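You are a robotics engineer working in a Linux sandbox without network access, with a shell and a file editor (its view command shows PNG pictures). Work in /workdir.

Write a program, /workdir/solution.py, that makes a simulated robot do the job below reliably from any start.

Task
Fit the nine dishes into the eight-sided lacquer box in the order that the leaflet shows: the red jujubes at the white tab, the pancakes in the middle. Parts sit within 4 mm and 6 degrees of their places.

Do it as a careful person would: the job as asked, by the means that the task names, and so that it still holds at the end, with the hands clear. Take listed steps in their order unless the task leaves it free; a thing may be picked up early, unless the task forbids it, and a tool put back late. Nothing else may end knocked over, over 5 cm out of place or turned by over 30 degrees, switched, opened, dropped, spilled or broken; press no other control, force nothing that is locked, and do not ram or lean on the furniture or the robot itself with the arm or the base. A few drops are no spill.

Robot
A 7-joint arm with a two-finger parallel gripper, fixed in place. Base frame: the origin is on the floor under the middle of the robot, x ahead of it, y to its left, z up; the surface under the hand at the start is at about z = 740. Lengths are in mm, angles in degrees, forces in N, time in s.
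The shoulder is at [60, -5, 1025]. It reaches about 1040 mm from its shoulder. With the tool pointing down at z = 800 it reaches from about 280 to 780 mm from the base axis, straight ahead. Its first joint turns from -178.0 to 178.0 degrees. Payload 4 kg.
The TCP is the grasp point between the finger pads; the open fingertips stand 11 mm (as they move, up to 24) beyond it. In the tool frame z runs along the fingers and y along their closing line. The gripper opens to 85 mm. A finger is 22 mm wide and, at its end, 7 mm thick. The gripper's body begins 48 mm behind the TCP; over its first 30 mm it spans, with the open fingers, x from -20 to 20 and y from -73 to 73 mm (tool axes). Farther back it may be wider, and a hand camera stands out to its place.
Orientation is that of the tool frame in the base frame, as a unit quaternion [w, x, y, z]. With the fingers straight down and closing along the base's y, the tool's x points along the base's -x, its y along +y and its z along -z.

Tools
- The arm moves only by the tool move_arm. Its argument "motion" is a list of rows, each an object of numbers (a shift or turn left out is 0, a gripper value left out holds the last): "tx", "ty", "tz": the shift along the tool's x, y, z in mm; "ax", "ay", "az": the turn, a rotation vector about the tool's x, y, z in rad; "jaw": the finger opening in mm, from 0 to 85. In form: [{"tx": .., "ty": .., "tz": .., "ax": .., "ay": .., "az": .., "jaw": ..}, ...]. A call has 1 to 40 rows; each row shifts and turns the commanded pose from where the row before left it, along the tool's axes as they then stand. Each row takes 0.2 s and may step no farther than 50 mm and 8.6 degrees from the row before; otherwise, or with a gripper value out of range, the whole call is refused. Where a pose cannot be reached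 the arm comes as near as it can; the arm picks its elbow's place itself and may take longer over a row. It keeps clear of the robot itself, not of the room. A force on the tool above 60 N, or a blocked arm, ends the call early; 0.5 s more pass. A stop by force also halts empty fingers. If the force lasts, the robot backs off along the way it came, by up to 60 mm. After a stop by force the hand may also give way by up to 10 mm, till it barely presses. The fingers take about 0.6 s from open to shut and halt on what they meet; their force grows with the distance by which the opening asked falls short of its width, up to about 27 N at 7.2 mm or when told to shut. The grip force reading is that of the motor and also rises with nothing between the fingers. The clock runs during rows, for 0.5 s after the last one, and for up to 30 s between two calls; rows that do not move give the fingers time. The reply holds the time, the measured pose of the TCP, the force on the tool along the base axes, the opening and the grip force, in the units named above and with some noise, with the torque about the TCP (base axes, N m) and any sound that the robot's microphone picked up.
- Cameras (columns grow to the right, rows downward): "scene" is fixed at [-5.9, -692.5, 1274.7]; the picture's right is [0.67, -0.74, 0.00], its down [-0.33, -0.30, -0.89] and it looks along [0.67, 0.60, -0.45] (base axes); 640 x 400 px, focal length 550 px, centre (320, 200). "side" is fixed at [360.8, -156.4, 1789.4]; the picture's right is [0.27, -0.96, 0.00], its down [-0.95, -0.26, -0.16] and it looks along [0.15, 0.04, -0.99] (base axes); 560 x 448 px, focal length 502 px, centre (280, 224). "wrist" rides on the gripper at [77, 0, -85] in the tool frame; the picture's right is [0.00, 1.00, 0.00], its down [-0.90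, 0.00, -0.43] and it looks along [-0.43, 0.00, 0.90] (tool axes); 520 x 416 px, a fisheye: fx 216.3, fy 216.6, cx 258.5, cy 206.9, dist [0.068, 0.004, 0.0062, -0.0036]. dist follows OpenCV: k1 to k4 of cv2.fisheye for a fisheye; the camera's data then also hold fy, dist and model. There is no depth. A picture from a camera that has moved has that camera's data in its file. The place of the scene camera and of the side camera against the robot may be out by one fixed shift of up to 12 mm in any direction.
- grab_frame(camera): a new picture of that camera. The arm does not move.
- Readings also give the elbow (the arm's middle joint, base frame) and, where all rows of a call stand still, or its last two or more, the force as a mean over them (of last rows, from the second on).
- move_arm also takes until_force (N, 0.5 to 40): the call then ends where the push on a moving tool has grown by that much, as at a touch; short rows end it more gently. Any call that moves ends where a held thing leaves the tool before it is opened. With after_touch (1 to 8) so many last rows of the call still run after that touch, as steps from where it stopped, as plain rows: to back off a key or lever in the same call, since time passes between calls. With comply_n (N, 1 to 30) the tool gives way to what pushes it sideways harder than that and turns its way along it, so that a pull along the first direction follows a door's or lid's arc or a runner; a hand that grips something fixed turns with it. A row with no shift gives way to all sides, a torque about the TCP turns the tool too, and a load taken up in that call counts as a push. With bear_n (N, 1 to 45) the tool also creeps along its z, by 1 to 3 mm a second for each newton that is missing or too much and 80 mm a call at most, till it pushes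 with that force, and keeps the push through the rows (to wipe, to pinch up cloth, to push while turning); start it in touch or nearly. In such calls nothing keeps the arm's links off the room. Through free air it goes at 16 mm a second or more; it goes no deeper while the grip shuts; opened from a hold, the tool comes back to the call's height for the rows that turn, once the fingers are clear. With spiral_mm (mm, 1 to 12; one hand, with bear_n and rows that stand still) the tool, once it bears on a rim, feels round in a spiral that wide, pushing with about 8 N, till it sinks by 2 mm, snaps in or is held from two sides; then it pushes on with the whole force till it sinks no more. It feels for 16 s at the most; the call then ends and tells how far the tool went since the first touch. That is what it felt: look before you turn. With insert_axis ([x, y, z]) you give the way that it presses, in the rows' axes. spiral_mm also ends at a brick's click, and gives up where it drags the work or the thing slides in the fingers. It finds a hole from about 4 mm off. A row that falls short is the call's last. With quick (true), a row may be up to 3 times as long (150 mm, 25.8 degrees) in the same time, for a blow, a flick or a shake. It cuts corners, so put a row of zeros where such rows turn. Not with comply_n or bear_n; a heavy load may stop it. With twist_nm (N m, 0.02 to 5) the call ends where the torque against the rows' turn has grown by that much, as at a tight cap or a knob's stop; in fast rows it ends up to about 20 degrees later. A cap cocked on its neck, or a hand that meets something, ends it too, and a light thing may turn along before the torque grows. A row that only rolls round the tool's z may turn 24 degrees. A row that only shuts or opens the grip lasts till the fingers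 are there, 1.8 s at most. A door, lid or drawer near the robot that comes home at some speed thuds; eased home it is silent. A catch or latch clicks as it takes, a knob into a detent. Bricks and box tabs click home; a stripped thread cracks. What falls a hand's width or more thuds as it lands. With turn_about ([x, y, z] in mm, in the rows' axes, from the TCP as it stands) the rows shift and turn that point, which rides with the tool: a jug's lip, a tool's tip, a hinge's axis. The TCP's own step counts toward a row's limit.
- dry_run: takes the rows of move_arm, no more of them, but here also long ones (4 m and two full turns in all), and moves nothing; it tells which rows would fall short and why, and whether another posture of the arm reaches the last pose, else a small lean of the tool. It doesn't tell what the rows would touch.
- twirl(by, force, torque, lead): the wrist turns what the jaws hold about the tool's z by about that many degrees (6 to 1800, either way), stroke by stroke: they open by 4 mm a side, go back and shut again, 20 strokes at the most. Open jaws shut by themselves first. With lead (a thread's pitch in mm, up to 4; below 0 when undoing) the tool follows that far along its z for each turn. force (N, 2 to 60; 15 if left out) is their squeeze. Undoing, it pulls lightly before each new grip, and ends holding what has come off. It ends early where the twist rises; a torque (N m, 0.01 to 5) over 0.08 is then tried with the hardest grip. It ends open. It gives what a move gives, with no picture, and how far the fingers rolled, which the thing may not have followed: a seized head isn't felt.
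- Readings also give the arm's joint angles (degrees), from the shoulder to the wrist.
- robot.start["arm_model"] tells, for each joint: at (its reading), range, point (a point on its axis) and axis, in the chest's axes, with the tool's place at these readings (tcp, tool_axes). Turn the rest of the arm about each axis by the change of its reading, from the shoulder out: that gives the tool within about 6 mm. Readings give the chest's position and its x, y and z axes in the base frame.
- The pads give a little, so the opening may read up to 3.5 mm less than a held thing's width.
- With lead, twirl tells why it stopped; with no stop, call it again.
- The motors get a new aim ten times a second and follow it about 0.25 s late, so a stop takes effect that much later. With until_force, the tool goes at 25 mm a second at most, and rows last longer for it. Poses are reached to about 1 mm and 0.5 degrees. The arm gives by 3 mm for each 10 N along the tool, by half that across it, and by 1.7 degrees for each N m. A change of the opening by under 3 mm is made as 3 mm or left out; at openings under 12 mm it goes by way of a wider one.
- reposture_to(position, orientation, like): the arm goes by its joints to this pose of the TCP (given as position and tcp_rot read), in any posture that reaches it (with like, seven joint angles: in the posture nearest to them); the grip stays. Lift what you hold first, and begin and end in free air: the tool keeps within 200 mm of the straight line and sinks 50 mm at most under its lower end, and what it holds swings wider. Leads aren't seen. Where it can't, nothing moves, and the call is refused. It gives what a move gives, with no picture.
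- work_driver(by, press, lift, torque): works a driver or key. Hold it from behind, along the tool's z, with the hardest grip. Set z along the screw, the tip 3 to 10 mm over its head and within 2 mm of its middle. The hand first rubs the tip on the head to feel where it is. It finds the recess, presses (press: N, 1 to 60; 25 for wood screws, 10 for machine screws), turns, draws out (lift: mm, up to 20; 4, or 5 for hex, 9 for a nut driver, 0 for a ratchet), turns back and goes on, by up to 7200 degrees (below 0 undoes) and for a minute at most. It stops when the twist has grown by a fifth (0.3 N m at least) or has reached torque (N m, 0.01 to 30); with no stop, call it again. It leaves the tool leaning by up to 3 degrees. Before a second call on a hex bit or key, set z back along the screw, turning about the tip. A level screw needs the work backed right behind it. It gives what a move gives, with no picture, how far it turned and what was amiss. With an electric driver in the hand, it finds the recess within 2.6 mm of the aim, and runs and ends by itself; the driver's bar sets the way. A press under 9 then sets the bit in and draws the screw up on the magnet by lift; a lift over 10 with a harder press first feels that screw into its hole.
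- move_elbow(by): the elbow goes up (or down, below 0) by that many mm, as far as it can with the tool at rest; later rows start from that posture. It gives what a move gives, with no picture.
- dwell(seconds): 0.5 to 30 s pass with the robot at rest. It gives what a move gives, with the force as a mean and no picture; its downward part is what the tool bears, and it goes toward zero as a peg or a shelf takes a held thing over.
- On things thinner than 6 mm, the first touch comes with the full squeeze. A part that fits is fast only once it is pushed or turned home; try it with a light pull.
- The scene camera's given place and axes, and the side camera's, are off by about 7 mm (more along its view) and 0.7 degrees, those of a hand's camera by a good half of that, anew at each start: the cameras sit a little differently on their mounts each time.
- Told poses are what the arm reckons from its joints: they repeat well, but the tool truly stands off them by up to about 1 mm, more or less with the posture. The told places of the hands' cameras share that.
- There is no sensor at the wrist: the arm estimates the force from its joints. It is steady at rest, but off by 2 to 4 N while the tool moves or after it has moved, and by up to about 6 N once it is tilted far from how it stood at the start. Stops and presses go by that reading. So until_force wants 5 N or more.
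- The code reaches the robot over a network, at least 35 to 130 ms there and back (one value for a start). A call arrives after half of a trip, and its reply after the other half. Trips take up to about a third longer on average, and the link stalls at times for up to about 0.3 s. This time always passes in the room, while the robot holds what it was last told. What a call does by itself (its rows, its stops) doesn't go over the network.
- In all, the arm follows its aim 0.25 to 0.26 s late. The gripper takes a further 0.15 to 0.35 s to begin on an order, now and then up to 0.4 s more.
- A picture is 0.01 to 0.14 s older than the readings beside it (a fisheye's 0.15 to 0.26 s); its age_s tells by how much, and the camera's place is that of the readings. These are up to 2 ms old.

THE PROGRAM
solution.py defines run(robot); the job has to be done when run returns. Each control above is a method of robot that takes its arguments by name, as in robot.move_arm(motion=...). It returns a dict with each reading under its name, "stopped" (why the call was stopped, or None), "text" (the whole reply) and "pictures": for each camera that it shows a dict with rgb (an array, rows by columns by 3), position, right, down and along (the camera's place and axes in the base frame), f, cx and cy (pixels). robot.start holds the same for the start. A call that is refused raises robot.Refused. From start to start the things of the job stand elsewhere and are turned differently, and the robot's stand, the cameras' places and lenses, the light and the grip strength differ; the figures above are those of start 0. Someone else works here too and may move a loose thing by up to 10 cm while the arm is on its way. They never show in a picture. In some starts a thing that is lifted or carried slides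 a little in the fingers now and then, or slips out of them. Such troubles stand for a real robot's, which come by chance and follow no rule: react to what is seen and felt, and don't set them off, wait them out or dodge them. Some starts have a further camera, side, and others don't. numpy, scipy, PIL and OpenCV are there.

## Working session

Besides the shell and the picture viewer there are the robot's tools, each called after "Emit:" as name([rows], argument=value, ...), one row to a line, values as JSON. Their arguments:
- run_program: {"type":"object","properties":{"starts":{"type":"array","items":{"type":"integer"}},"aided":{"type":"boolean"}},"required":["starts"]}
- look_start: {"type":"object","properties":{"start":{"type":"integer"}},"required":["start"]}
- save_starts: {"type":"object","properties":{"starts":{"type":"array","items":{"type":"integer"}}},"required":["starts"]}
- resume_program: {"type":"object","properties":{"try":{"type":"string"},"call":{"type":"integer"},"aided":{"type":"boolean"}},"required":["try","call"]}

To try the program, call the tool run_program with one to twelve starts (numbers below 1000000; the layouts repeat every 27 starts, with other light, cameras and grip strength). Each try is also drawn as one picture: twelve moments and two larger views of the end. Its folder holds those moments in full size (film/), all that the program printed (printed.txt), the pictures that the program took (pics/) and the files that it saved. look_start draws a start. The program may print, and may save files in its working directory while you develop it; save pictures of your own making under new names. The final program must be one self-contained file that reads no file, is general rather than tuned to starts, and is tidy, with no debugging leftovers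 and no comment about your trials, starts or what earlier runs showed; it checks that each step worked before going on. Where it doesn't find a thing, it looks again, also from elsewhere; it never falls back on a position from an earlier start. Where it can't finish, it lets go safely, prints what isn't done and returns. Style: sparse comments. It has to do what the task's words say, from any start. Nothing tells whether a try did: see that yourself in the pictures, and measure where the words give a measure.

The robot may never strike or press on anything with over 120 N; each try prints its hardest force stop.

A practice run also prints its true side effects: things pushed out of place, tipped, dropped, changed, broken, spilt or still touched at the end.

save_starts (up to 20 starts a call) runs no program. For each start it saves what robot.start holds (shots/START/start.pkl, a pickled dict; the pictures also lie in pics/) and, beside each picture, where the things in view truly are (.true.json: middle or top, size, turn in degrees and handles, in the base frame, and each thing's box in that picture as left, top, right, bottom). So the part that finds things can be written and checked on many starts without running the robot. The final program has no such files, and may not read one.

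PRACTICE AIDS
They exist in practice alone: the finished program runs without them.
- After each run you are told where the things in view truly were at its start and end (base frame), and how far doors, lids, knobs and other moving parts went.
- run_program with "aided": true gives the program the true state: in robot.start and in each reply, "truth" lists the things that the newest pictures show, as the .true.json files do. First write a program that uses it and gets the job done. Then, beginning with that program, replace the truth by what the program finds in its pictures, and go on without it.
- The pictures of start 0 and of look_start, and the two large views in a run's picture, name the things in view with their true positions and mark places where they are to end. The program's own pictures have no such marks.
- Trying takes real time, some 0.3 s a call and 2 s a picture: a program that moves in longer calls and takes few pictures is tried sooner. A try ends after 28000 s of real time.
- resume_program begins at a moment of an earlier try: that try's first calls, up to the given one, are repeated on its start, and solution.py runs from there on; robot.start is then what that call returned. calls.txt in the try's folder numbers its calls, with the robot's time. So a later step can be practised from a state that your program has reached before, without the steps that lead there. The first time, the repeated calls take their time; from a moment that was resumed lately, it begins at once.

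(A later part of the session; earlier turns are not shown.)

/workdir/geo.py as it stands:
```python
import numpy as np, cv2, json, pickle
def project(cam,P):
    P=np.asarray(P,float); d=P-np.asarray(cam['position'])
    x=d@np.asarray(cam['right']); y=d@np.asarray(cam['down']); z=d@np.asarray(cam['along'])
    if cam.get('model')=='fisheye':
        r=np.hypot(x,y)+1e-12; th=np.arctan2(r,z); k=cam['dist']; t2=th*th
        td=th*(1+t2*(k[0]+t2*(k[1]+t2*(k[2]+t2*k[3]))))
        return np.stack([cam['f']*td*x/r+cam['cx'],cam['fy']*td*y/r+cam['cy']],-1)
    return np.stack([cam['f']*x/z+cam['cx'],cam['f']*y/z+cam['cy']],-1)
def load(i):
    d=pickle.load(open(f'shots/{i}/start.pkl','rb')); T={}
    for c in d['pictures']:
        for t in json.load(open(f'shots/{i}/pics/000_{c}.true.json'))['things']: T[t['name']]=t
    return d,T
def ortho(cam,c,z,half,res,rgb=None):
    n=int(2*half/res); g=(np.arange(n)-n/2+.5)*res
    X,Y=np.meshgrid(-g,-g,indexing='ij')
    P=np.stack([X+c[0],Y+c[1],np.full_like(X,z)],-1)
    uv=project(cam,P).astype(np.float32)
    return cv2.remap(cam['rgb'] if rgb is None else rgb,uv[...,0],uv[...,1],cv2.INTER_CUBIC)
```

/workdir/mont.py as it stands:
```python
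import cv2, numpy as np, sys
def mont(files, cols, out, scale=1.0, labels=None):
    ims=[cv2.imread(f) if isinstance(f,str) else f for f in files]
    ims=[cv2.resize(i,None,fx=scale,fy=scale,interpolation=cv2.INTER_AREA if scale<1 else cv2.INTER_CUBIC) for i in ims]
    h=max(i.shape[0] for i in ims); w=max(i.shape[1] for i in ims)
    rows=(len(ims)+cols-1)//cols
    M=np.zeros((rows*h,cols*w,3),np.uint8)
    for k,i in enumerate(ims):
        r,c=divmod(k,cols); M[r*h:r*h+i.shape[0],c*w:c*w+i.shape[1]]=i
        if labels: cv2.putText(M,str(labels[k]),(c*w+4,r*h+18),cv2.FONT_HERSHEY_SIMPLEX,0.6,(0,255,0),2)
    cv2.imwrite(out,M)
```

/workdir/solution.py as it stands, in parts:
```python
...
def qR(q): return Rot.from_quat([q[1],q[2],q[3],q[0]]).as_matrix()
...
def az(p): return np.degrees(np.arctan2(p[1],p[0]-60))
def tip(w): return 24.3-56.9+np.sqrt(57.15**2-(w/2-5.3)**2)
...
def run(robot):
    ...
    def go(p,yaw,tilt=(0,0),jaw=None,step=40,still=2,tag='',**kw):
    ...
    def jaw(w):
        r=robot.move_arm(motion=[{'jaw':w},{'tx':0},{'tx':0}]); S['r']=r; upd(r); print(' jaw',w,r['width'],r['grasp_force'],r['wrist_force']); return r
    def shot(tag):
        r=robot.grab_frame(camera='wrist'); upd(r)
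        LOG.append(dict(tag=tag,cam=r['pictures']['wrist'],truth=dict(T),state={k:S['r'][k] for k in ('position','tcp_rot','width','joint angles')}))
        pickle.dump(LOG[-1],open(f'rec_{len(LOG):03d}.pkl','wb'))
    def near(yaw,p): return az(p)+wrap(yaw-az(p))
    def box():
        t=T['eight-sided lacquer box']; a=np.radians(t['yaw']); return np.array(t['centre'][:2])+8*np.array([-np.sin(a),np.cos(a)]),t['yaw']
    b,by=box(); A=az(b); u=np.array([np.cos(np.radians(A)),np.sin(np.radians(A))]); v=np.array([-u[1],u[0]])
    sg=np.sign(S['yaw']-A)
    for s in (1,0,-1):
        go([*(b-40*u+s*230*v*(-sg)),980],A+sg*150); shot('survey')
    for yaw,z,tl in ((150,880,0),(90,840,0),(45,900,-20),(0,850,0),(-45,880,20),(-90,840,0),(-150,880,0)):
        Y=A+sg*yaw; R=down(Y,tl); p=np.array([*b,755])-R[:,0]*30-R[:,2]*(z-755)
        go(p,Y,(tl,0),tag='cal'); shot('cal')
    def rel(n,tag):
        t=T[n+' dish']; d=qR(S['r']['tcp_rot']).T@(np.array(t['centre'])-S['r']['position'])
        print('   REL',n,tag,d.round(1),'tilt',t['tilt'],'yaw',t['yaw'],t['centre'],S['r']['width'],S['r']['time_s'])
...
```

```bash
cd /workdir; for s in 8 10 11 19 20 21 22 24; do echo == $s; python3 - <<E
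import re
for l in open('runs/006_start$s/printed.txt'):
    m=re.search(r'REL (.*) (lift|up|over|low|down|lost) \[(.*?)\] tilt (\d+)',l)
    if m:
        d=[float(x) for x in m[3].split()]; z0=30.3 if 'panc' in m[1] else 20.8
        if abs(d[0])>2 or abs(d[2]-z0)>1.6 or int(m[4])>1: print(l.strip()[:150])
    if 'MOVED' in l or 'TILTED' in l: print(l[:400])
    if 'left the' in l: print(l[:60], l[-90:].strip())
    if l.startswith('PLACE'):
        e=[float(x) for x in re.search(r'err \[(.*?)\]',l)[1].split()]
        if e[2]>4.5: print(l[:70],l[-40:].strip())
E
done; grep -i -h -E "sound|thud|click" runs/006*/printed.txt | cut -c1-250 | head
```

```text
== 8
REL ginkgo nut lift [ 0.3 -0.4 22.6] tilt 0 yaw -73.0 [681.0, 357.0, 778.0] 56.2 120.5
REL rice puff lift [-0.9  0.1 22.5] tilt 1 yaw 77.0 [546.0, 364.0, 778.0] 56.2 194.6
== 10
REL ginkgo nut over [ 0.1  0.2 24.9] tilt 0 yaw 89.0 [678.0, 5.0, 806.0] 56.2 121.0
REL ginkgo nut low [ 0.4 -0.1 25. ] tilt 0 yaw 89.0 [678.0, 6.0, 800.0] 56.2 122.2
PLACE [678.5   5.8 785.8] [-91.   0.   0.] err [-0.4 -0.9  7.1] [ 0.2  tool got [-1.4, 0.1, 3.1] 56.2 20.6 []
REL ginkgo nut down [-0.1  0.2 24.9] tilt 0 yaw 89.0 [678.0, 5.0, 768.0] 56.2 124.9
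REL walnut over [ 0.9 -0.4 25.9] tilt 1 yaw 179.0 [622.0, 66.0, 805.0] 56.2 164.9
REL walnut low [ 1.2  0.  25.8] tilt 1 yaw 179.0 [621.0, 67.0, 799.0] 56.2 166.1
PLACE [620.   66.4 785.8] [-1.  0.  0.] err [-0.5 -1.   8.6] [ 0.2 -0. tool got [-0.7, -1.0, 1.5] 56.2 20.8 []
REL walnut down [ 0.6 -0.5 26.4] tilt 1 yaw 179.0 [620.0, 66.0, 768.0] 56.2 168.8
REL rice puff over [ 0.7  0.1 28.4] tilt 1 yaw -136.0 [577.0, 49.0, 802.0] 56.2 187.7
REL rice puff low [ 0.7  0.2 28.5] tilt 0 yaw -136.0 [577.0, 49.0, 796.0] 56.2 188.9
PLACE [577.7  49.7 785.8] [-136.    0.    0.] err [ 0.5 -0.3 10.1] [-0 tool got [-0.2, 0.3, 3.4] 56.2 20.5 []
REL rice puff down [ 0.4 -0.2 27.9] tilt 0 yaw -136.0 [578.0, 49.0, 768.0] 56.2 191.5
== 11
REL chestnut up [ 0.2  0.4 22.5] tilt 0 yaw -127.0 [669.0, 251.0, 808.0] 56.1 58.6
REL chestnut over [-0.1 -0.  30.4] tilt 0 yaw -36.0 [576.0, 10.0, 800.0] 56.1 62.1
REL chestnut low [-0.4  0.1 30. ] tilt 1 yaw -36.0 [576.0, 10.0, 795.0] 56.1 63.4
PLACE [575.9  10.1 785.8] [144.   0.   0.] err [-0.1  0.1 12.2] [ 0.   tool got [-1.1, 0.5, 1.7] 56.1 38.5 []
REL chestnut down [-0.1 -0.  30. ] tilt 0 yaw -36.0 [576.0, 10.0, 768.0] 56.1 66.0
REL persimmon over [-1.2 -0.4 28.9] tilt 1 yaw 144.0 [647.0, 107.0, 801.0] 56.1 152.8
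REL persimmon low [-0.8 -0.4 29. ] tilt 0 yaw 144.0 [645.0, 107.0, 796.0] 56.1 154.1
PLACE [645.9 106.4 785.8] [-36.   0.   0.] err [ 0.  -0.4 10.9] [ 0.1  e tool got [0.9, 0.2, 1.8] 56.1 38.8 []
REL persimmon down [ 0.1 -0.  28.7] tilt 0 yaw 144.0 [646.0, 106.0, 768.0] 56.1 156.8
REL walnut over [ 1.4  0.3 26.5] tilt 2 yaw -171.0 [605.0, 117.0, 804.0] 56.1 175.7
REL walnut low [ 1.8  0.3 26.2] tilt 2 yaw -171.0 [603.0, 117.0, 799.0] 56.1 177.1
PLACE [601.6 117.  785.8] [9. 0. 0.] err [ 0.1 -0.4  8.8] [ 0.2  0.2 - tool got [-1.2, -1.3, 2.1] 56.1 39.1 []
REL walnut down [ 1.2 -0.1 25.6] tilt 1 yaw -171.0 [603.0, 117.0, 769.0] 56.1 179.8
 [ 610.  -255.   847.2] [43.  0.  0.] err [-0.2  0.7  0.1] [ hing left the tool; the commanded pose is now the measured one [0.2, 0.8, 0.9] 0.0 2.8 []
REL pancake up [ 8.3 -1.1 80.3] tilt 0 yaw 173.0 [615.0, -248.0, 767.0] 0.0 218.9
REL pancake over [-246.   182.7   80. ] tilt 0 yaw 173.0 [615.0, -248.0, 767.0] 0.0 222.1
REL pancake lost [-243.7  185.5  153.3] tilt 0 yaw 173.0 [615.0, -248.0, 767.0] 85.1 223.7
 [ 615.  -248.   817.2] [83.  0.  0.] err [ 0.4  0.3 -0.5] [ ing left the tool; the commanded pose is now the measured one [0.4, 0.1, 0.0] 47.9 0.1 []
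REL pancake lift [ 0.2  4.5 49.7] tilt 0 yaw 174.0 [620.0, -248.0, 767.0] 47.9 231.4
REL pancake up [ 0.5  4.3 79.9] tilt 0 yaw 174.0 [620.0, -248.0, 767.0] 0.0 233.0
REL pancake over [-303.8  -37.9   80.9] tilt 0 yaw 174.0 [620.0, -248.0, 767.0] 0.0 236.3
REL pancake lost [-303.7  -41.2  151.3] tilt 0 yaw 174.0 [620.0, -248.0, 767.0] 85.1 237.8
 [ 620.  -248.   847.2] [84.  0.  0.] err [0.1 0.1 0. ] [ 0. ng left the tool; the commanded pose is now the measured one [0.3, -0.3, 0.4] 47.5 2.0 []
REL pancake up [ 26.3 -26.9  80.2] tilt 0 yaw 153.0 [596.0, -219.0, 767.0] 47.5 246.8
REL pancake over [-271.2  -57.7   80.6] tilt 0 yaw 153.0 [596.0, -219.0, 767.0] 0.0 250.1
REL pancake lost [-271.5  -57.1  152.5] tilt 0 yaw 153.0 [596.0, -219.0, 767.0] 85.1 251.6
== 19
REL ginkgo nut lift [ 1.2 -0.6 22.7] tilt 0 yaw -70.0 [688.0, 339.0, 777.0] 56.0 116.0
REL ginkgo nut over [ 0.3 -0.3 22.5] tilt 0 yaw 91.0 [671.0, 11.0, 808.0] 56.0 123.2
== 20
REL chestnut over [ 0.1  0.9 26.4] tilt 1 yaw -47.0 [559.0, 17.0, 804.0] 56.0 61.6
REL chestnut low [ 0.   0.5 27.1] tilt 1 yaw -47.0 [560.0, 16.0, 798.0] 56.0 62.9
PLACE [559.5  16.1 785.8] [133.   0.   0.] err [0.5 0.1 9.3] [ 0.2 -0. tool got [1.9, 0.5, -0.1] 56.0 44.4 []
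REL chestnut down [ 0.6  0.6 27.1] tilt 1 yaw -47.0 [560.0, 17.0, 768.0] 56.0 65.6
REL persimmon over [-0.1 -0.5 28.5] tilt 1 yaw 133.0 [647.0, 98.0, 803.0] 56.0 153.7
REL persimmon low [-0.7 -0.4 28.2] tilt 1 yaw 133.0 [647.0, 98.0, 797.0] 56.0 155.1
PLACE [646.5  97.3 785.8] [-47.   0.   0.] err [-0.6 -0.7 11.1] [ 0.1  e tool got [1.8, 0.6, 1.7] 56.0 44.0 []
REL persimmon down [-0.8 -1.  28.9] tilt 1 yaw 133.0 [646.0, 98.0, 768.0] 56.0 157.7
REL walnut lift [85.4 19.7 41.3] tilt 0 yaw -46.0 [657.0, -211.0, 760.0] 0.0 171.7
REL walnut up [85.  19.8 70.6] tilt 0 yaw -46.0 [657.0, -211.0, 760.0] 0.0 172.9
REL walnut over [ 63.1 325.6  69.7] tilt 0 yaw -46.0 [657.0, -211.0, 760.0] 0.0 176.9
REL walnut lost [ 61.2 325.6 160.5] tilt 0 yaw -46.0 [657.0, -211.0, 760.0] 85.2 178.7
== 21
REL walnut lift [-1.   0.2 22.5] tilt 0 yaw -12.0 [643.0, -330.0, 778.0] 55.9 179.9
== 22
MOVED {'name': 'jujube dish', 'centre': [695.0, -124.0, 760.0], 'size': [71.0, 56.0, 32.0], 'yaw': -170.0, 'tilt': 0, 'foot_top_z': [744.0, 776.0]} {'name': 'jujube dish', 'centre': [639.0, -107.0, 760.0], 'size': [71.0, 56.0, 32.0], 'yaw': -170.0, 'tilt': 0, 'foot_top_z': [744.0, 776.0]}

PLACE [698.5  65.  785.8] [-90.   0.   0.] err [-0.9  0.4 11.3] [ 0.1  tool got [0.0, -0.8, 0.4] 56.1 40.3 []
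== 24
```

```bash
cd /workdir; cp solution.py aided1.py; python3 - <<'E'
s=open('aided1.py').read()
a=s.index("    b,by=box(); A=az(b)")
s=s[:a]+'''    def rel(n):
        t=T[n+' dish']; d=qR(S['r']['tcp_rot']).T@(np.array(t['centre'])-S['r']['position'])
        return d,t['tilt']
    b,by=box(); spots=[b+[-190,-90],b+[-190,90]]
    Y=S['yaw']
    go([*b,950],Y); shot('x')
    i=0
    for n,depth in [('pancake',d) for d in (13,20,28)*5]+[('pine nut',d) for d in (16,26)*4]:
        t=T[n+' dish']; c=np.array(t['centre'][:2]); top=t['foot_top_z'][1]; foot=t['foot_top_z'][0]
        if t['tilt']>5: print('RES TILTED',t); continue
        per=45 if n=='pancake' else 180
        gy=t['yaw']+per*round((az(c)+60*np.sign(Y)-t['yaw'])/per)
        go([*c,850],gy,jaw=74,still=0); shot('h')
        if np.linalg.norm(np.array(T[n+' dish']['centre'][:2])-c)>3: print('RES MOVED'); continue
        zg=top-depth+tip(57); go([*c,zg],gy,step=15); jaw(0); d0,_=rel(n); out=[]
        q=spots[i%2]+([0,0] if n=='pancake' else [-90,0]); i+=1
        for p in ([*c,zg+20],[*c,zg+55],[*(c+q)/2,zg+55],[*q,zg+55],[*q,zg+20]):
            r=go(p,gy,step=20,still=0); d,tl=rel(n); out.append(f'{d[0]-d0[0]:.0f},{d[2]-d0[2]:.0f}/{tl}')
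            if r['stopped']: out.append('LOST '+str(T[n+' dish']['centre'])); break
        else: go([*q,zg-(foot-740)-1],gy,step=4,until_force=6,still=0)
        print('RES',n,depth,out)
        jaw(74); go([*S['r']['position'][:2],870],gy,still=0); shot('x')
    print(' '*1500)
'''
open('solution.py','w').write(s)
E
```

```text
(no output)
```

Emit:
run_program(starts=[11,20], aided=true)

```text
start 11: the program ran to its end; ended at 378 s after 297 calls; force stops 0; side effects: none; picture: runs/007_start11/film.png
truly, at the start (base frame, mm): eight-sided lacquer box middle [603.0, 57.0, 753.0], turned -81.0 degrees; jujube dish middle [694.0, -154.0, 760.0], turned -172.0 degrees; chestnut dish middle [669.0, 251.0, 760.0], turned -127.0 degrees; sesame sweet dish middle [533.0, 255.0, 760.0], turned -12.0 degrees; pine nut dish middle [534.0, -148.0, 760.0], turned 68.0 degrees; ginkgo nut dish middle [672.0, 367.0, 760.0], turned -72.0 degrees; persimmon dish middle [528.0, -318.0, 760.0], turned -102.0 degrees; walnut dish middle [688.0, -324.0, 760.0], turned -77.0 degrees; rice puff dish middle [536.0, 371.0, 760.0], turned 78.0 degrees; pancake dish middle [610.0, -255.0, 767.0], turned 178.0 degrees; grey feast tray middle [611.0, -236.0, 746.0], turned -92.0 degrees
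truly, at the end (base frame, mm): eight-sided lacquer box middle [603.0, 57.0, 753.0], turned -81.0 degrees; jujube dish middle [694.0, -154.0, 760.0], turned -172.0 degrees; chestnut dish middle [669.0, 251.0, 760.0], turned -127.0 degrees; sesame sweet dish middle [533.0, 255.0, 760.0], turned -12.0 degrees; pine nut dish middle [331.0, -32.0, 756.0], turned 67.0 degrees; ginkgo nut dish middle [672.0, 367.0, 760.0], turned -72.0 degrees; persimmon dish middle [528.0, -318.0, 760.0], turned -102.0 degrees; walnut dish middle [688.0, -324.0, 760.0], turned -77.0 degrees; rice puff dish middle [536.0, 371.0, 760.0], turned 78.0 degrees; pancake dish middle [423.0, -32.0, 763.0], turned 175.0 degrees; grey feast tray middle [611.0, -236.0, 746.0], turned -92.0 degrees
  148.  820.6] [-113.    0.    0.] err [ 0.  -0.3  0.3] [-0.1 -0.2  0.3] [  33  131 -112] None [0.9, 0.4, -1.4] 56.1 38.9 []
 [331.   58.1 820.6] [-113.    0.    0.] err [0.2 0.3 0.3] [ 0.2  0.1 -0.2] [ 32 136 -96] None [0.5, 0.9, -0.3] 56.1 38.2 []
 [330.9 -31.7 820.6] [-113.    0.    0.] err [-0.3  0.  -0.4] [ 0.2  0.1 -0.2] [ 32 137 -77] None [0.3, 0.4, -0.2] 56.1 38.8 []
 [330.9 -31.7 785.6] [-113.    0.    0.] err [ 0.4 -0.2 -0. ] [-0.3 -0.2  0.3] [ 22 138 -69] None [-0.4, -0.1, 0.4] 56.1 38.9 []
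 [330.9 -31.7 764.6] [-113.    0.    0.] err [0.1 0.7 1.7] [ 0.2  0.1 -0.2] [ 16 139 -66] stopped in row 6: the force on the tool changed by as much as was asked; the commanded pose now lies on the row's line, as far along as the tool got [0.6, -0.4, 3.0] 56.1 38.6 []
RES pine nut 26 ['1,0/0', '1,-0/0', '0,-0/0', '0,0/0', '1,-1/0']
 jaw 74 73.9 0.1 [0.3, -0.5, 2.1]
 [331. -31. 870.] [-113.    0.    0.] err [-0.1 -0.5 -0.2] [ 0.1 -0.1 -0.2] [ 42 133 -87] None [0.6, 0.7, -0.7] 73.9 0.1 []

start 20: the program ran to its end; ended at 388 s after 298 calls; force stops 0; side effects: none; picture: runs/007_start20/film.png
truly, at the start (base frame, mm): eight-sided lacquer box middle [595.0, 57.0, 753.0], turned -92.0 degrees; jujube dish middle [655.0, -128.0, 760.0], turned -167.0 degrees; chestnut dish middle [668.0, 247.0, 760.0], turned -125.0 degrees; sesame sweet dish middle [532.0, 247.0, 760.0], turned -10.0 degrees; pine nut dish middle [495.0, -138.0, 760.0], turned 73.0 degrees; ginkgo nut dish middle [668.0, 363.0, 760.0], turned -70.0 degrees; persimmon dish middle [506.0, -308.0, 760.0], turned -97.0 degrees; walnut dish middle [665.0, -298.0, 760.0], turned -72.0 degrees; rice puff dish middle [532.0, 363.0, 760.0], turned 80.0 degrees; pancake dish middle [580.0, -218.0, 767.0], turned -77.0 degrees; cream feast tray middle [600.0, 305.0, 746.0], turned -90.0 degrees
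truly, at the end (base frame, mm): eight-sided lacquer box middle [595.0, 57.0, 753.0], turned -92.0 degrees; jujube dish middle [655.0, -128.0, 760.0], turned -167.0 degrees; chestnut dish middle [668.0, 247.0, 760.0], turned -125.0 degrees; sesame sweet dish middle [532.0, 247.0, 760.0], turned -10.0 degrees; pine nut dish middle [323.0, -33.0, 756.0], turned 74.0 degrees; ginkgo nut dish middle [668.0, 363.0, 760.0], turned -70.0 degrees; persimmon dish middle [506.0, -308.0, 760.0], turned -97.0 degrees; walnut dish middle [665.0, -298.0, 760.0], turned -72.0 degrees; rice puff dish middle [532.0, 363.0, 760.0], turned 80.0 degrees; pancake dish middle [413.0, -33.0, 763.0], turned -76.0 degrees; grey feast tray middle [580.0, -218.0, 746.0], turned -87.0 degrees
1, 0.5] 56.0 43.9 []
 [324.  147.  820.6] [74.  0.  0.] err [ 0.3 -0.1 -0. ] [-0.2  0.  -0.2] [-36 130  11] None [1.2, -0.3, 0.8] 56.0 43.6 []
 [323.5  56.9 820.6] [74.  0.  0.] err [-0.8  0.  -0. ] [0.  0.2 0.4] [-39 136  24] None [2.0, -0.3, -3.0] 56.0 43.2 []
 [323.  -33.3 820.6] [74.  0.  0.] err [ 0.7  0.6 -0.1] [-0.1  0.1  0. ] [-40 136  43] None [2.7, 0.2, -0.6] 56.0 44.2 []
 [323.  -33.3 785.6] [74.  0.  0.] err [-0.7 -0.6  1. ] [ 0.  -0.3 -0.2] [-29 139  34] None [2.4, 0.7, 0.9] 56.0 43.4 []
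 [323.  -33.3 764.6] [74.  0.  0.] err [-0.1 -0.2  1.6] [-0.  -0.3 -0.2] [-21 139  29] stopped in row 6: the force on the tool changed by as much as was asked; the commanded pose now lies on the row's line, as far along as the tool got [2.2, -0.8, 0.6] 56.0 43.7 []
RES pine nut 26 ['-0,-1/0', '-0,-0/0', '-0,-0/0', '-0,-0/0', '-0,-0/0']
 jaw 74 74.0 0.0 [2.2, -0.4, -0.6]
 [323.  -33.5 870. ] [74.  0.  0.] err [ 0.7 -0.9  0.1] [-0.1  0.3  0.4] [-52 132  55] None [1.8, 0.7, 0.6] 74.0 0.0 []
```

```bash
cd /workdir; grep -h RES runs/007*/printed.txt | cut -c1-160
```

```text
RES pancake 13 ['0,-0/0', '0,-0/0', '-0,0/0', '0,-0/0', '0,-0/0']
RES pancake 20 ['1,-0/0', '1,0/1', '1,-0/0', '0,0/0', '0,1/1']
RES pancake 28 ['-1,-0/0', '-1,-0/0', '0,0/1', '-1,0/0', '-1,-0/0']
RES pancake 13 ['0,0/1', '0,-0/0', '0,-0/0', '-1,5/1', '-1,7/0']
RES pancake 20 ['-0,0/0', '-1,0/0', '-0,0/0', '0,-0/0', '-0,0/0']
RES pancake 28 ['0,-0/0', '-0,-0/0', '1,-0/0', '0,0/1', '0,-0/0']
RES pancake 13 ['0,0/1', '0,-0/0', '0,-0/0', '1,1/0', '1,0/0']
RES pancake 20 ['0,-1/0', '-7,55/0', 'LOST [406.0, -37.0, 763.0]']
RES pancake 28 ['-0,-1/0', '0,3/1', '0,2/0', '-0,2/0', '-0,3/0']
RES pancake 13 ['0,0/1', '0,0/0', '1,0/0', '1,0/0', '1,0/0']
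RES pancake 20 ['0,0/0', '0,0/0', '0,0/1', '1,7/0', '-0,7/0']
RES pancake 28 ['-1,-0/1', '-0,0/0', '-1,0/1', '-0,-0/0', '-1,-1/1']
RES pancake 13 ['-0,0/0', '-1,0/1', '-0,0/0', '-1,-0/0', '0,-0/1']
RES pancake 20 ['0,0/1', '-0,-0/1', '-0,0/1', '-1,-0/1', '0,-0/1']
RES pancake 28 ['-0,-0/1', '0,-0/0', '0,-0/1', '-0,0/0', '1,1/0']
RES pine nut 16 ['-1,-0/1', '0,-0/0', '0,-0/0', '-1,-0/1', '-0,-0/0']
RES pine nut 26 ['0,-0/0', '1,-0/1', '-0,-0/0', '0,-0/0', '0,-0/0']
RES pine nut 16 ['0,0/0', '0,-0/0', '0,-0/0', '0,-0/0', '-0,1/0']
RES pine nut 26 ['-0,0/0', '-0,0/1', '-1,0/1', '-0,0/0', '-0,-0/0']
RES pine nut 16 ['0,0/0', '-0,-0/0', '-0,-0/0', '0,-0/0', '-0,-0/0']
RES pine nut 26 ['-0,0/0', '-0,-0/1', '-0,1/0', '-0,0/1', '-0,0/1']
RES pine nut 16 ['-0,-1/0', '-0,-0/0', '-1,0/0', '-0,0/1', '-1,1/0']
RES pine nut 26 ['1,0/0', '1,-0/0', '0,-0/0', '0,0/0', '1,-1/0']
RES pancake 13 ['0,-0/0', '-0,-0/0', '1,-0/0', '-0,0/1', '-1,0/0']
RES pancake 20 ['-0,-0/0', '0,-0/0', '-0,-0/0', '-0,0/0', '-0,-1/0']
RES pancake 28 ['0,0/0', '-0,-0/0', '-0,0/0', '-0,-0/0', '1,0/0']
RES pancake 13 ['-0,0/0', '-1,-0/0', '-1,-0/0', '-1,0/0', '-1,0/0']
RES pancake 20 ['-0,0/0', '0,-0/1', '-0,0/0', '-0,0/0', '-0,0/0']
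RES pancake 28 ['0,-1/0', '-0,0/0', '-1,0/0', '-0,-0/1', '-0,-0/0']
RES pancake 13 ['1,0/1', '-0,-0/0', '0,-0/0', '-0,0/1', '0,-0/0']
RES pancake 20 ['0,-0/0', '0,-0/1', '0,0/0', '0,0/0', '-0,0/0']
RES pancake 28 ['0,-0/1', '-0,-0/0', '-1,1/0', '-1,-0/1', '-0,-0/0']
RES pancake 13 ['1,0/1', '-0,0/0', '0,0/0', '-0,-0/0', '0,0/1']
RES pancake 20 ['0,-1/0', '0,-1/0', '0,-0/0', '-1,0/0', '-0,0/0']
RES pancake 28 ['-1,-0/0', '-0,-0/0', '-0,1/0', '-0,0/1', '-1,1/0']
RES pancake 13 ['0,-0/0', '0,0/1', '0,0/0', '-0,-0/0', '-0,-0/1']
RES pancake 20 ['-1,-0/0', '0,1/1', '24,52/3', 'LOST [380.0, 105.0, 765.0]']
RES pancake 28 ['0,0/0', '0,0/0', '0,0/1', '0,0/0', '0,-1/1']
RES pine nut 16 ['-0,0/0', '-0,-0/0', '-0,-0/0', '0,6/0', '0,7/1']
RES pine nut 26 ['-0,-0/0', '-0,0/0', '0,-0/0', '0,-0/1', '-0,0/0']
RES pine nut 16 ['1,-0/0', '0,0/0', '0,-0/0', '0,7/1', '0,7/1']
RES pine nut 26 ['0,-0/1', '0,0/1', '-1,-0/1', '0,0/1', '-0,-0/0']
RES pine nut 16 ['-1,-0/0', '0,-0/1', '0,-1/0', '-0,-0/0', '0,-1/0']
RES pine nut 26 ['0,0/0', '0,0/0', '0,0/0', '0,-0/0', '-0,-0/0']
RES pine nut 16 ['-0,-0/0', '-1,2/1', '0,2/1', '-0,3/0', '-0,3/0']
RES pine nut 26 ['-0,-1/0', '-0,-0/0', '-0,-0/0', '-0,-0/0', '-0,-0/0']
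```

```bash
cd /workdir; python3 - <<'E'
from geo import *
import glob
from mont import mont
names=['jujube','chestnut','sesame sweet','pine nut','ginkgo nut','persimmon','walnut','rice puff','pancake']
def loc(t,p):
    a=np.radians(t['yaw']); R=np.array([[np.cos(a),-np.sin(a)],[np.sin(a),np.cos(a)]])
    return np.array(p)@R.T+t['centre'][:2]
S={n:[] for n in names+['table','floor']}
g=np.array([(x,y) for x in np.arange(-20,21,3) for y in np.arange(-18,15,3) if abs(x)<14-0.41*y])
gp=np.array([(x,y) for x in np.arange(-14,15,3) for y in np.arange(-14,15,3)])
def samp(cam,P):
    u=project(cam,P)
    if ((np.hypot(u[:,0]-260,u[:,1]-208)>235)|(u[:,1]>238)|(u[:,1]<3)).any(): return None
    return cam['rgb'][np.round(u[:,1]).astype(int),np.round(u[:,0]).astype(int)].astype(float)
items=[]
for i in range(40):
    d,T=load(i); items.append((i,d['pictures']['wrist'],T))
for f in sorted(glob.glob('runs/006*/rec_00[1-9].pkl')):
    r=pickle.load(open(f,'rb')); items.append((f,r['cam'],r['truth']))
for i,cam,T in items:
    b=T['eight-sided lacquer box']; c=np.array(b['centre'][:2]); u=(c-[60,0])/np.linalg.norm(c-[60,0])
    tb=samp(cam,np.c_[gp*2+c-u*150,np.full(len(gp),740)])
    if tb is None: continue
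    tb=np.log(np.median(tb,0)+6); S['table'].append(tb)
    s=samp(cam,np.c_[gp*3+c,np.full(len(gp),752)])
    if s is not None: S['floor'].append(np.r_[np.log(np.median(s,0)+6),tb])
    for n in names:
        t=T.get(n+' dish')
        if not t: continue
        G=gp if n=='pancake' else g
        s=samp(cam,np.c_[loc(t,G),np.full(len(G),t['foot_top_z'][1]-4)])
        if s is not None: S[n].append(np.r_[np.log(np.median(s,0)+6),tb])
M=np.array([[0,1,0],[1,-1,0],[0,1,-1]]).T
np.set_printoptions(precision=2,suppress=True)
t=np.array(S['table'])@M; print('table',len(t),t.mean(0),t.std(0),t.min(0),t.max(0))
for n in names+['floor']:
    A=np.array(S[n]); a=A[:,:3]@M; r=(A[:,:3]-A[:,3:])@M
    print(f'{n:13s}',len(A),a.mean(0),a.std(0),a.min(0),a.max(0),'rel',r.mean(0),r.std(0))
# leaflet and finger clearances
import itertools
def poly(t):
    if 'panc' in t['name']:
        a=np.radians(22.5+45*np.arange(8)); return loc(t,31.9*np.c_[np.cos(a),np.sin(a)])
    return loc(t,[[-35.3,-28],[35.3,-28],[12.1,28],[-12.1,28]])
for i in range(27):
    d,T=load(i); o=[]
    for k,n in enumerate(names[:8]):
        t=T[n+' dish']
        pts=loc(t,[(x,y*s) for x in(-11,0,11) for y in (30,37,44,51) for s in(1,-1)])
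        for m in names[k+1:]:
            P=poly(T[m+' dish']).astype(np.float32)
            dd=min(-cv2.pointPolygonTest(P,(float(p[0]),float(p[1])),True) for p in pts)
            if dd<10: o.append((n,m,round(dd)))
    L=T.get('platter leaflet')
    if o or L: print(i,o, (L['centre'][0]-96-T['eight-sided lacquer box']['centre'][0]-8) if L else '')
E
grep -h -o "leaflet middle [^;]*" runs/00*/printed.txt | head -1
```

```text
table 79 [5.03 0.23 0.32] [0.12 0.04 0.05] [4.69 0.16 0.21] [5.25 0.39 0.4 ]
jujube        18 [4.1  1.12 0.12] [0.16 0.07 0.05] [3.74 0.96 0.01] [4.39 1.24 0.18] rel [-0.93  0.9  -0.2 ] [0.14 0.06 0.02]
chestnut      10 [5.29 0.18 0.84] [0.08 0.06 0.13] [5.18 0.08 0.63] [5.45 0.3  1.11] rel [ 0.26 -0.06  0.52] [0.08 0.06 0.13]
sesame sweet  43 [4.33 0.12 0.03] [0.18 0.08 0.05] [ 3.83  0.01 -0.08] [4.66 0.38 0.17] rel [-0.71 -0.11 -0.28] [0.18 0.06 0.02]
pine nut      48 [5.25 0.11 0.23] [0.12 0.04 0.05] [4.99 0.03 0.13] [5.52 0.21 0.32] rel [ 0.22 -0.13 -0.08] [0.13 0.02 0.03]
ginkgo nut    7 [ 5.05 -0.33  0.89] [0.16 0.06 0.09] [ 4.8  -0.43  0.74] [ 5.27 -0.27  1.06] rel [-0.02 -0.56  0.57] [0.2  0.03 0.07]
persimmon     32 [4.95 0.52 0.73] [0.2  0.12 0.18] [4.42 0.29 0.38] [5.28 0.74 1.04] rel [-0.1   0.28  0.41] [0.23 0.13 0.19]
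walnut        11 [4.26 0.46 0.46] [0.31 0.02 0.04] [3.69 0.43 0.38] [4.62 0.48 0.51] rel [-0.77  0.22  0.14] [0.28 0.02 0.03]
rice puff     25 [ 5.05  0.38 -0.14] [0.22 0.1  0.06] [ 4.53  0.13 -0.27] [ 5.44  0.51 -0.04] rel [ 0.02  0.15 -0.45] [0.23 0.11 0.02]
pancake       27 [5.44 0.03 0.05] [0.2  0.04 0.05] [ 4.9  -0.04 -0.02] [5.56 0.12 0.15] rel [ 0.41 -0.21 -0.28] [0.23 0.05 0.05]
floor         48 [3.84 1.23 0.22] [0.22 0.08 0.06] [3.45 1.02 0.05] [4.17 1.38 0.33] rel [-1.18  1.   -0.1 ] [0.2  0.08 0.03]
6 [] 120.0
8 [] 139.0
24 [('walnut', 'pancake', 3)] 
```

```bash
cd /workdir && ls && cat geo.py mont.py && cat aided1.py
```

```text
aided1.py
dims.py
dims2.py
dims3.py
geo.py
mont.py
pics
runs
shots
solution.py
start0
v
import numpy as np, cv2, json, pickle
def project(cam,P):
    P=np.asarray(P,float); d=P-np.asarray(cam['position'])
    x=d@np.asarray(cam['right']); y=d@np.asarray(cam['down']); z=d@np.asarray(cam['along'])
    if cam.get('model')=='fisheye':
        r=np.hypot(x,y)+1e-12; th=np.arctan2(r,z); k=cam['dist']; t2=th*th
        td=th*(1+t2*(k[0]+t2*(k[1]+t2*(k[2]+t2*k[3]))))
        return np.stack([cam['f']*td*x/r+cam['cx'],cam['fy']*td*y/r+cam['cy']],-1)
    return np.stack([cam['f']*x/z+cam['cx'],cam['f']*y/z+cam['cy']],-1)
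def load(i):
    d=pickle.load(open(f'shots/{i}/start.pkl','rb')); T={}
    for c in d['pictures']:
        for t in json.load(open(f'shots/{i}/pics/000_{c}.true.json'))['things']: T[t['name']]=t
    return d,T
def ortho(cam,c,z,half,res,rgb=None):
    n=int(2*half/res); g=(np.arange(n)-n/2+.5)*res
    X,Y=np.meshgrid(-g,-g,indexing='ij')
    P=np.stack([X+c[0],Y+c[1],np.full_like(X,z)],-1)
    uv=project(cam,P).astype(np.float32)
    return cv2.remap(cam['rgb'] if rgb is None else rgb,uv[...,0],uv[...,1],cv2.INTER_CUBIC)
import cv2, numpy as np, sys
def mont(files, cols, out, scale=1.0, labels=None):
    ims=[cv2.imread(f) if isinstance(f,str) else f for f in files]
    ims=[cv2.resize(i,None,fx=scale,fy=scale,interpolation=cv2.INTER_AREA if scale<1 else cv2.INTER_CUBIC) for i in ims]
    h=max(i.shape[0] for i in ims); w=max(i.shape[1] for i in ims)
    rows=(len(ims)+cols-1)//cols
    M=np.zeros((rows*h,cols*w,3),np.uint8)
    for k,i in enumerate(ims):
        r,c=divmod(k,cols); M[r*h:r*h+i.shape[0],c*w:c*w+i.shape[1]]=i
        if labels: cv2.putText(M,str(labels[k]),(c*w+4,r*h+18),cv2.FONT_HERSHEY_SIMPLEX,0.6,(0,255,0),2)
    cv2.imwrite(out,M)
import numpy as np, time, pickle
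from scipy.spatial.transform import Rotation as Rot
def qR(q): return Rot.from_quat([q[1],q[2],q[3],q[0]]).as_matrix()
def down(yaw,pitch=0,roll=0):
    c,s=np.cos(np.radians(yaw)),np.sin(np.radians(yaw))
    return np.array([[c,s,0],[s,-c,0],[0,0,-1.]])@Rot.from_euler('YX',[pitch,roll],degrees=True).as_matrix()
def wrap(a): return (a+180)%360-180
SH=np.array([60,0,1025.])
def az(p): return np.degrees(np.arctan2(p[1],p[0]-60))
def tip(w): return 24.3-56.9+np.sqrt(57.15**2-(w/2-5.3)**2)
ORDER=['jujube','chestnut','sesame sweet','pine nut','ginkgo nut','persimmon','walnut','rice puff','pancake']
def run(robot):
    st=robot.start; T={}; LOG=[]
    def upd(r):
        for t in r.get('truth') or []: T[t['name']]=t
    upd(st)
    S={'r':st}; R0=qR(st['tcp_rot']); y=np.degrees(np.arctan2(R0[1,0],R0[0,0]))
    j7=st['joint angles'][6]; S['yaw']=y+360*round((j7+az(st['position'])-y)/360); S['tilt']=(0,0)
    def go(p,yaw,tilt=(0,0),jaw=None,step=40,still=2,tag='',**kw):
        p=np.array(p,float); p0=np.array(S['r']['position']); Rc=qR(S['r']['tcp_rot'])
        a0=np.array([S['yaw'],*S['tilt']]); a1=np.array([yaw,*tilt])
        n=int(max(1,np.ceil(np.linalg.norm(p-p0)/step),np.ceil(np.linalg.norm(a1-a0)/7.8)))
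        rows=[];d=(p-p0)/n
        for i in range(n):
            Rn=down(*(a0+(a1-a0)*(i+1)/n)); t=Rc.T@d; rv=Rot.from_matrix(Rc.T@Rn).as_rotvec()
            r=dict(tx=t[0],ty=t[1],tz=t[2],ax=rv[0],ay=rv[1],az=rv[2])
            if jaw is not None: r['jaw']=jaw
            rows.append({k:float(v) for k,v in r.items()}); Rc=Rn
        rows+=[{'tx':0}]*still
        for i in range(0,len(rows),40): r=robot.move_arm(motion=rows[i:i+40],**kw)
        S.update(r=r,yaw=yaw,tilt=tilt); upd(r)
        e=Rot.from_matrix(down(*a1).T@qR(r['tcp_rot'])).as_rotvec(degrees=True)
        print(tag,p.round(1),np.round(a1),'err',np.round(np.array(r['position'])-p,1),np.round(e,1),np.round(r['joint angles']).astype(int)[[2,3,6]],r['stopped'],r['wrist_force'],r['width'],r['grasp_force'],[l for l in r['text'].split('\n') if 'sound' in l or 'hear' in l])
        return r
    def jaw(w):
        r=robot.move_arm(motion=[{'jaw':w},{'tx':0},{'tx':0}]); S['r']=r; upd(r); print(' jaw',w,r['width'],r['grasp_force'],r['wrist_force']); return r
    def shot(tag):
        r=robot.grab_frame(camera='wrist'); upd(r)
        LOG.append(dict(tag=tag,cam=r['pictures']['wrist'],truth=dict(T),state={k:S['r'][k] for k in ('position','tcp_rot','width','joint angles')}))
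        pickle.dump(LOG[-1],open(f'rec_{len(LOG):03d}.pkl','wb'))
    def near(yaw,p): return az(p)+wrap(yaw-az(p))
    def box():
        t=T['eight-sided lacquer box']; a=np.radians(t['yaw']); return np.array(t['centre'][:2])+8*np.array([-np.sin(a),np.cos(a)]),t['yaw']
    b,by=box(); A=az(b); u=np.array([np.cos(np.radians(A)),np.sin(np.radians(A))]); v=np.array([-u[1],u[0]])
    sg=np.sign(S['yaw']-A)
    for s in (1,0,-1):
        go([*(b-40*u+s*230*v*(-sg)),980],A+sg*150); shot('survey')
    for yaw,z,tl in ((150,880,0),(90,840,0),(45,900,-20),(0,850,0),(-45,880,20),(-90,840,0),(-150,880,0)):
        Y=A+sg*yaw; R=down(Y,tl); p=np.array([*b,755])-R[:,0]*30-R[:,2]*(z-755)
        go(p,Y,(tl,0),tag='cal'); shot('cal')
    def rel(n,tag):
        t=T[n+' dish']; d=qR(S['r']['tcp_rot']).T@(np.array(t['centre'])-S['r']['position'])
        print('   REL',n,tag,d.round(1),'tilt',t['tilt'],'yaw',t['yaw'],t['centre'],S['r']['width'],S['r']['time_s'])
    for k,n in enumerate(ORDER):
      for attempt in range(3):
        t=T[n+' dish']; c=np.array(t['centre'][:2]); top=t['foot_top_z'][1]
        if t['tilt']>5: print('TILTED',t); break
        b,by=box(); sy=by+45*k; a=np.radians(sy); rad=np.array([np.sin(a),-np.cos(a)])
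        opts=[(max(abs(wrap(t['yaw']+f-az(c))),abs(wrap(sy+f-az(b)))),f) for f in (0,180)]
        f=min(opts)[1]; gy=near(t['yaw']+f,c); py=near(sy+f,b)
        if k==8: gy=near(t['yaw']+45*round((az(c)+90-t['yaw'])/45),c); py=near(by+45*round((gy-by)/45),b)
        go([*c,840],gy,jaw=74,tag=n); shot('hover '+n)
        if np.linalg.norm(np.array(T[n+' dish']['centre'][:2])-c)>3: print('MOVED',t,T[n+' dish']); continue
        depth=15 if k<8 else 12; w=56 if k<8 else 59
        zg=top-depth+tip(w); zp=(784 if k<8 else 798)-depth+tip(w)
        go([*c,zg],gy,step=15); rel(n,'at')
        jaw(0); rel(n,'grip')
        go([*c,zg+20],gy,step=15); shot('lift '+n); rel(n,'lift')
        go([*c,zp+42],gy,step=20,still=0); rel(n,'up')
        q=b+rad*(59.5 if k<8 else 0)
        go([*q,zp+42],py,step=30); shot('over '+n); rel(n,'over')
        if S['r']['width']<40:
            print('LOST',S['r']['text']); go([*S['r']['position'][:2],920],S['yaw'],jaw=85); shot('lost '+n); rel(n,'lost'); continue
        b,by=box(); q=b+rad*(59.5 if k<8 else 0)
        go([*q,zp+36],py,step=15); rel(n,'low')
        go([*q,zp-3],py,step=4,until_force=8,tag='PLACE'); rel(n,'down')
        jaw(64)
        go([*q,zg+70],py,step=15); shot('after '+n); print('   END',T[n+' dish'], T['eight-sided lacquer box'])
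        break
    Y=A; R=down(Y); go(np.array([*b,870])-R[:,0]*40,Y,jaw=85); shot('end')
    print('BYE')
```

```bash
cd /workdir && cat dims3.py && ls runs && ls runs/006_start8 | head -80
```

```text
exec(open('dims2.py').read().replace('print(it','0 and print(it'))
# radial profiles of the box, rectified at chosen heights
pose=x[-3:]
ims=[]
for r,z in ((RR[4],766),(RR[4],752),(RR[-3],784),(RR[-2],784)):
    cc=corr(r['cam'],x[:7]); im=ortho(cc,pose[:2],z,110,0.22)[...,::-1]
    im=np.ascontiguousarray((255*(im/255.)**.55).astype(np.uint8))
    for a in (88.5,95.5):
        P=place(octa(a),pose,z)[:,:2]-pose[:2]; uv=np.c_[500-P[:,1]/.22-.5,500-P[:,0]/.22-.5]
        for i in range(8):
            for t in (0,.1,.2,.5,.8,.9):
                u=uv[i]*(1-t)+uv[(i+1)%8]*t; cv2.circle(im,(int(u[0]*16),int(u[1]*16)),16,(0,255,0),-1,cv2.LINE_AA,4)
    ims.append(im)
mont(ims,2,'v/a.png')
003_start21
004_start27
005_start25
006_start10
006_start11
006_start19
006_start20
006_start21
006_start22
006_start24
006_start8
007_start11
007_start20
calls.txt
film
film.png
pics
printed.txt
rec_001.pkl
rec_002.pkl
rec_003.pkl
rec_004.pkl
rec_005.pkl
rec_006.pkl
rec_007.pkl
rec_008.pkl
rec_009.pkl
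rec_010.pkl
rec_011.pkl
rec_012.pkl
rec_013.pkl
rec_014.pkl
rec_015.pkl
rec_016.pkl
rec_017.pkl
rec_018.pkl
rec_019.pkl
rec_020.pkl
rec_021.pkl
rec_022.pkl
rec_023.pkl
rec_024.pkl
rec_025.pkl
rec_026.pkl
rec_027.pkl
rec_028.pkl
rec_029.pkl
rec_030.pkl
rec_031.pkl
rec_032.pkl
rec_033.pkl
rec_034.pkl
rec_035.pkl
rec_036.pkl
rec_037.pkl
rec_038.pkl
rec_039.pkl
rec_040.pkl
rec_041.pkl
rec_042.pkl
rec_043.pkl
rec_044.pkl
rec_045.pkl
rec_046.pkl
rec_047.pkl
solution.py
```

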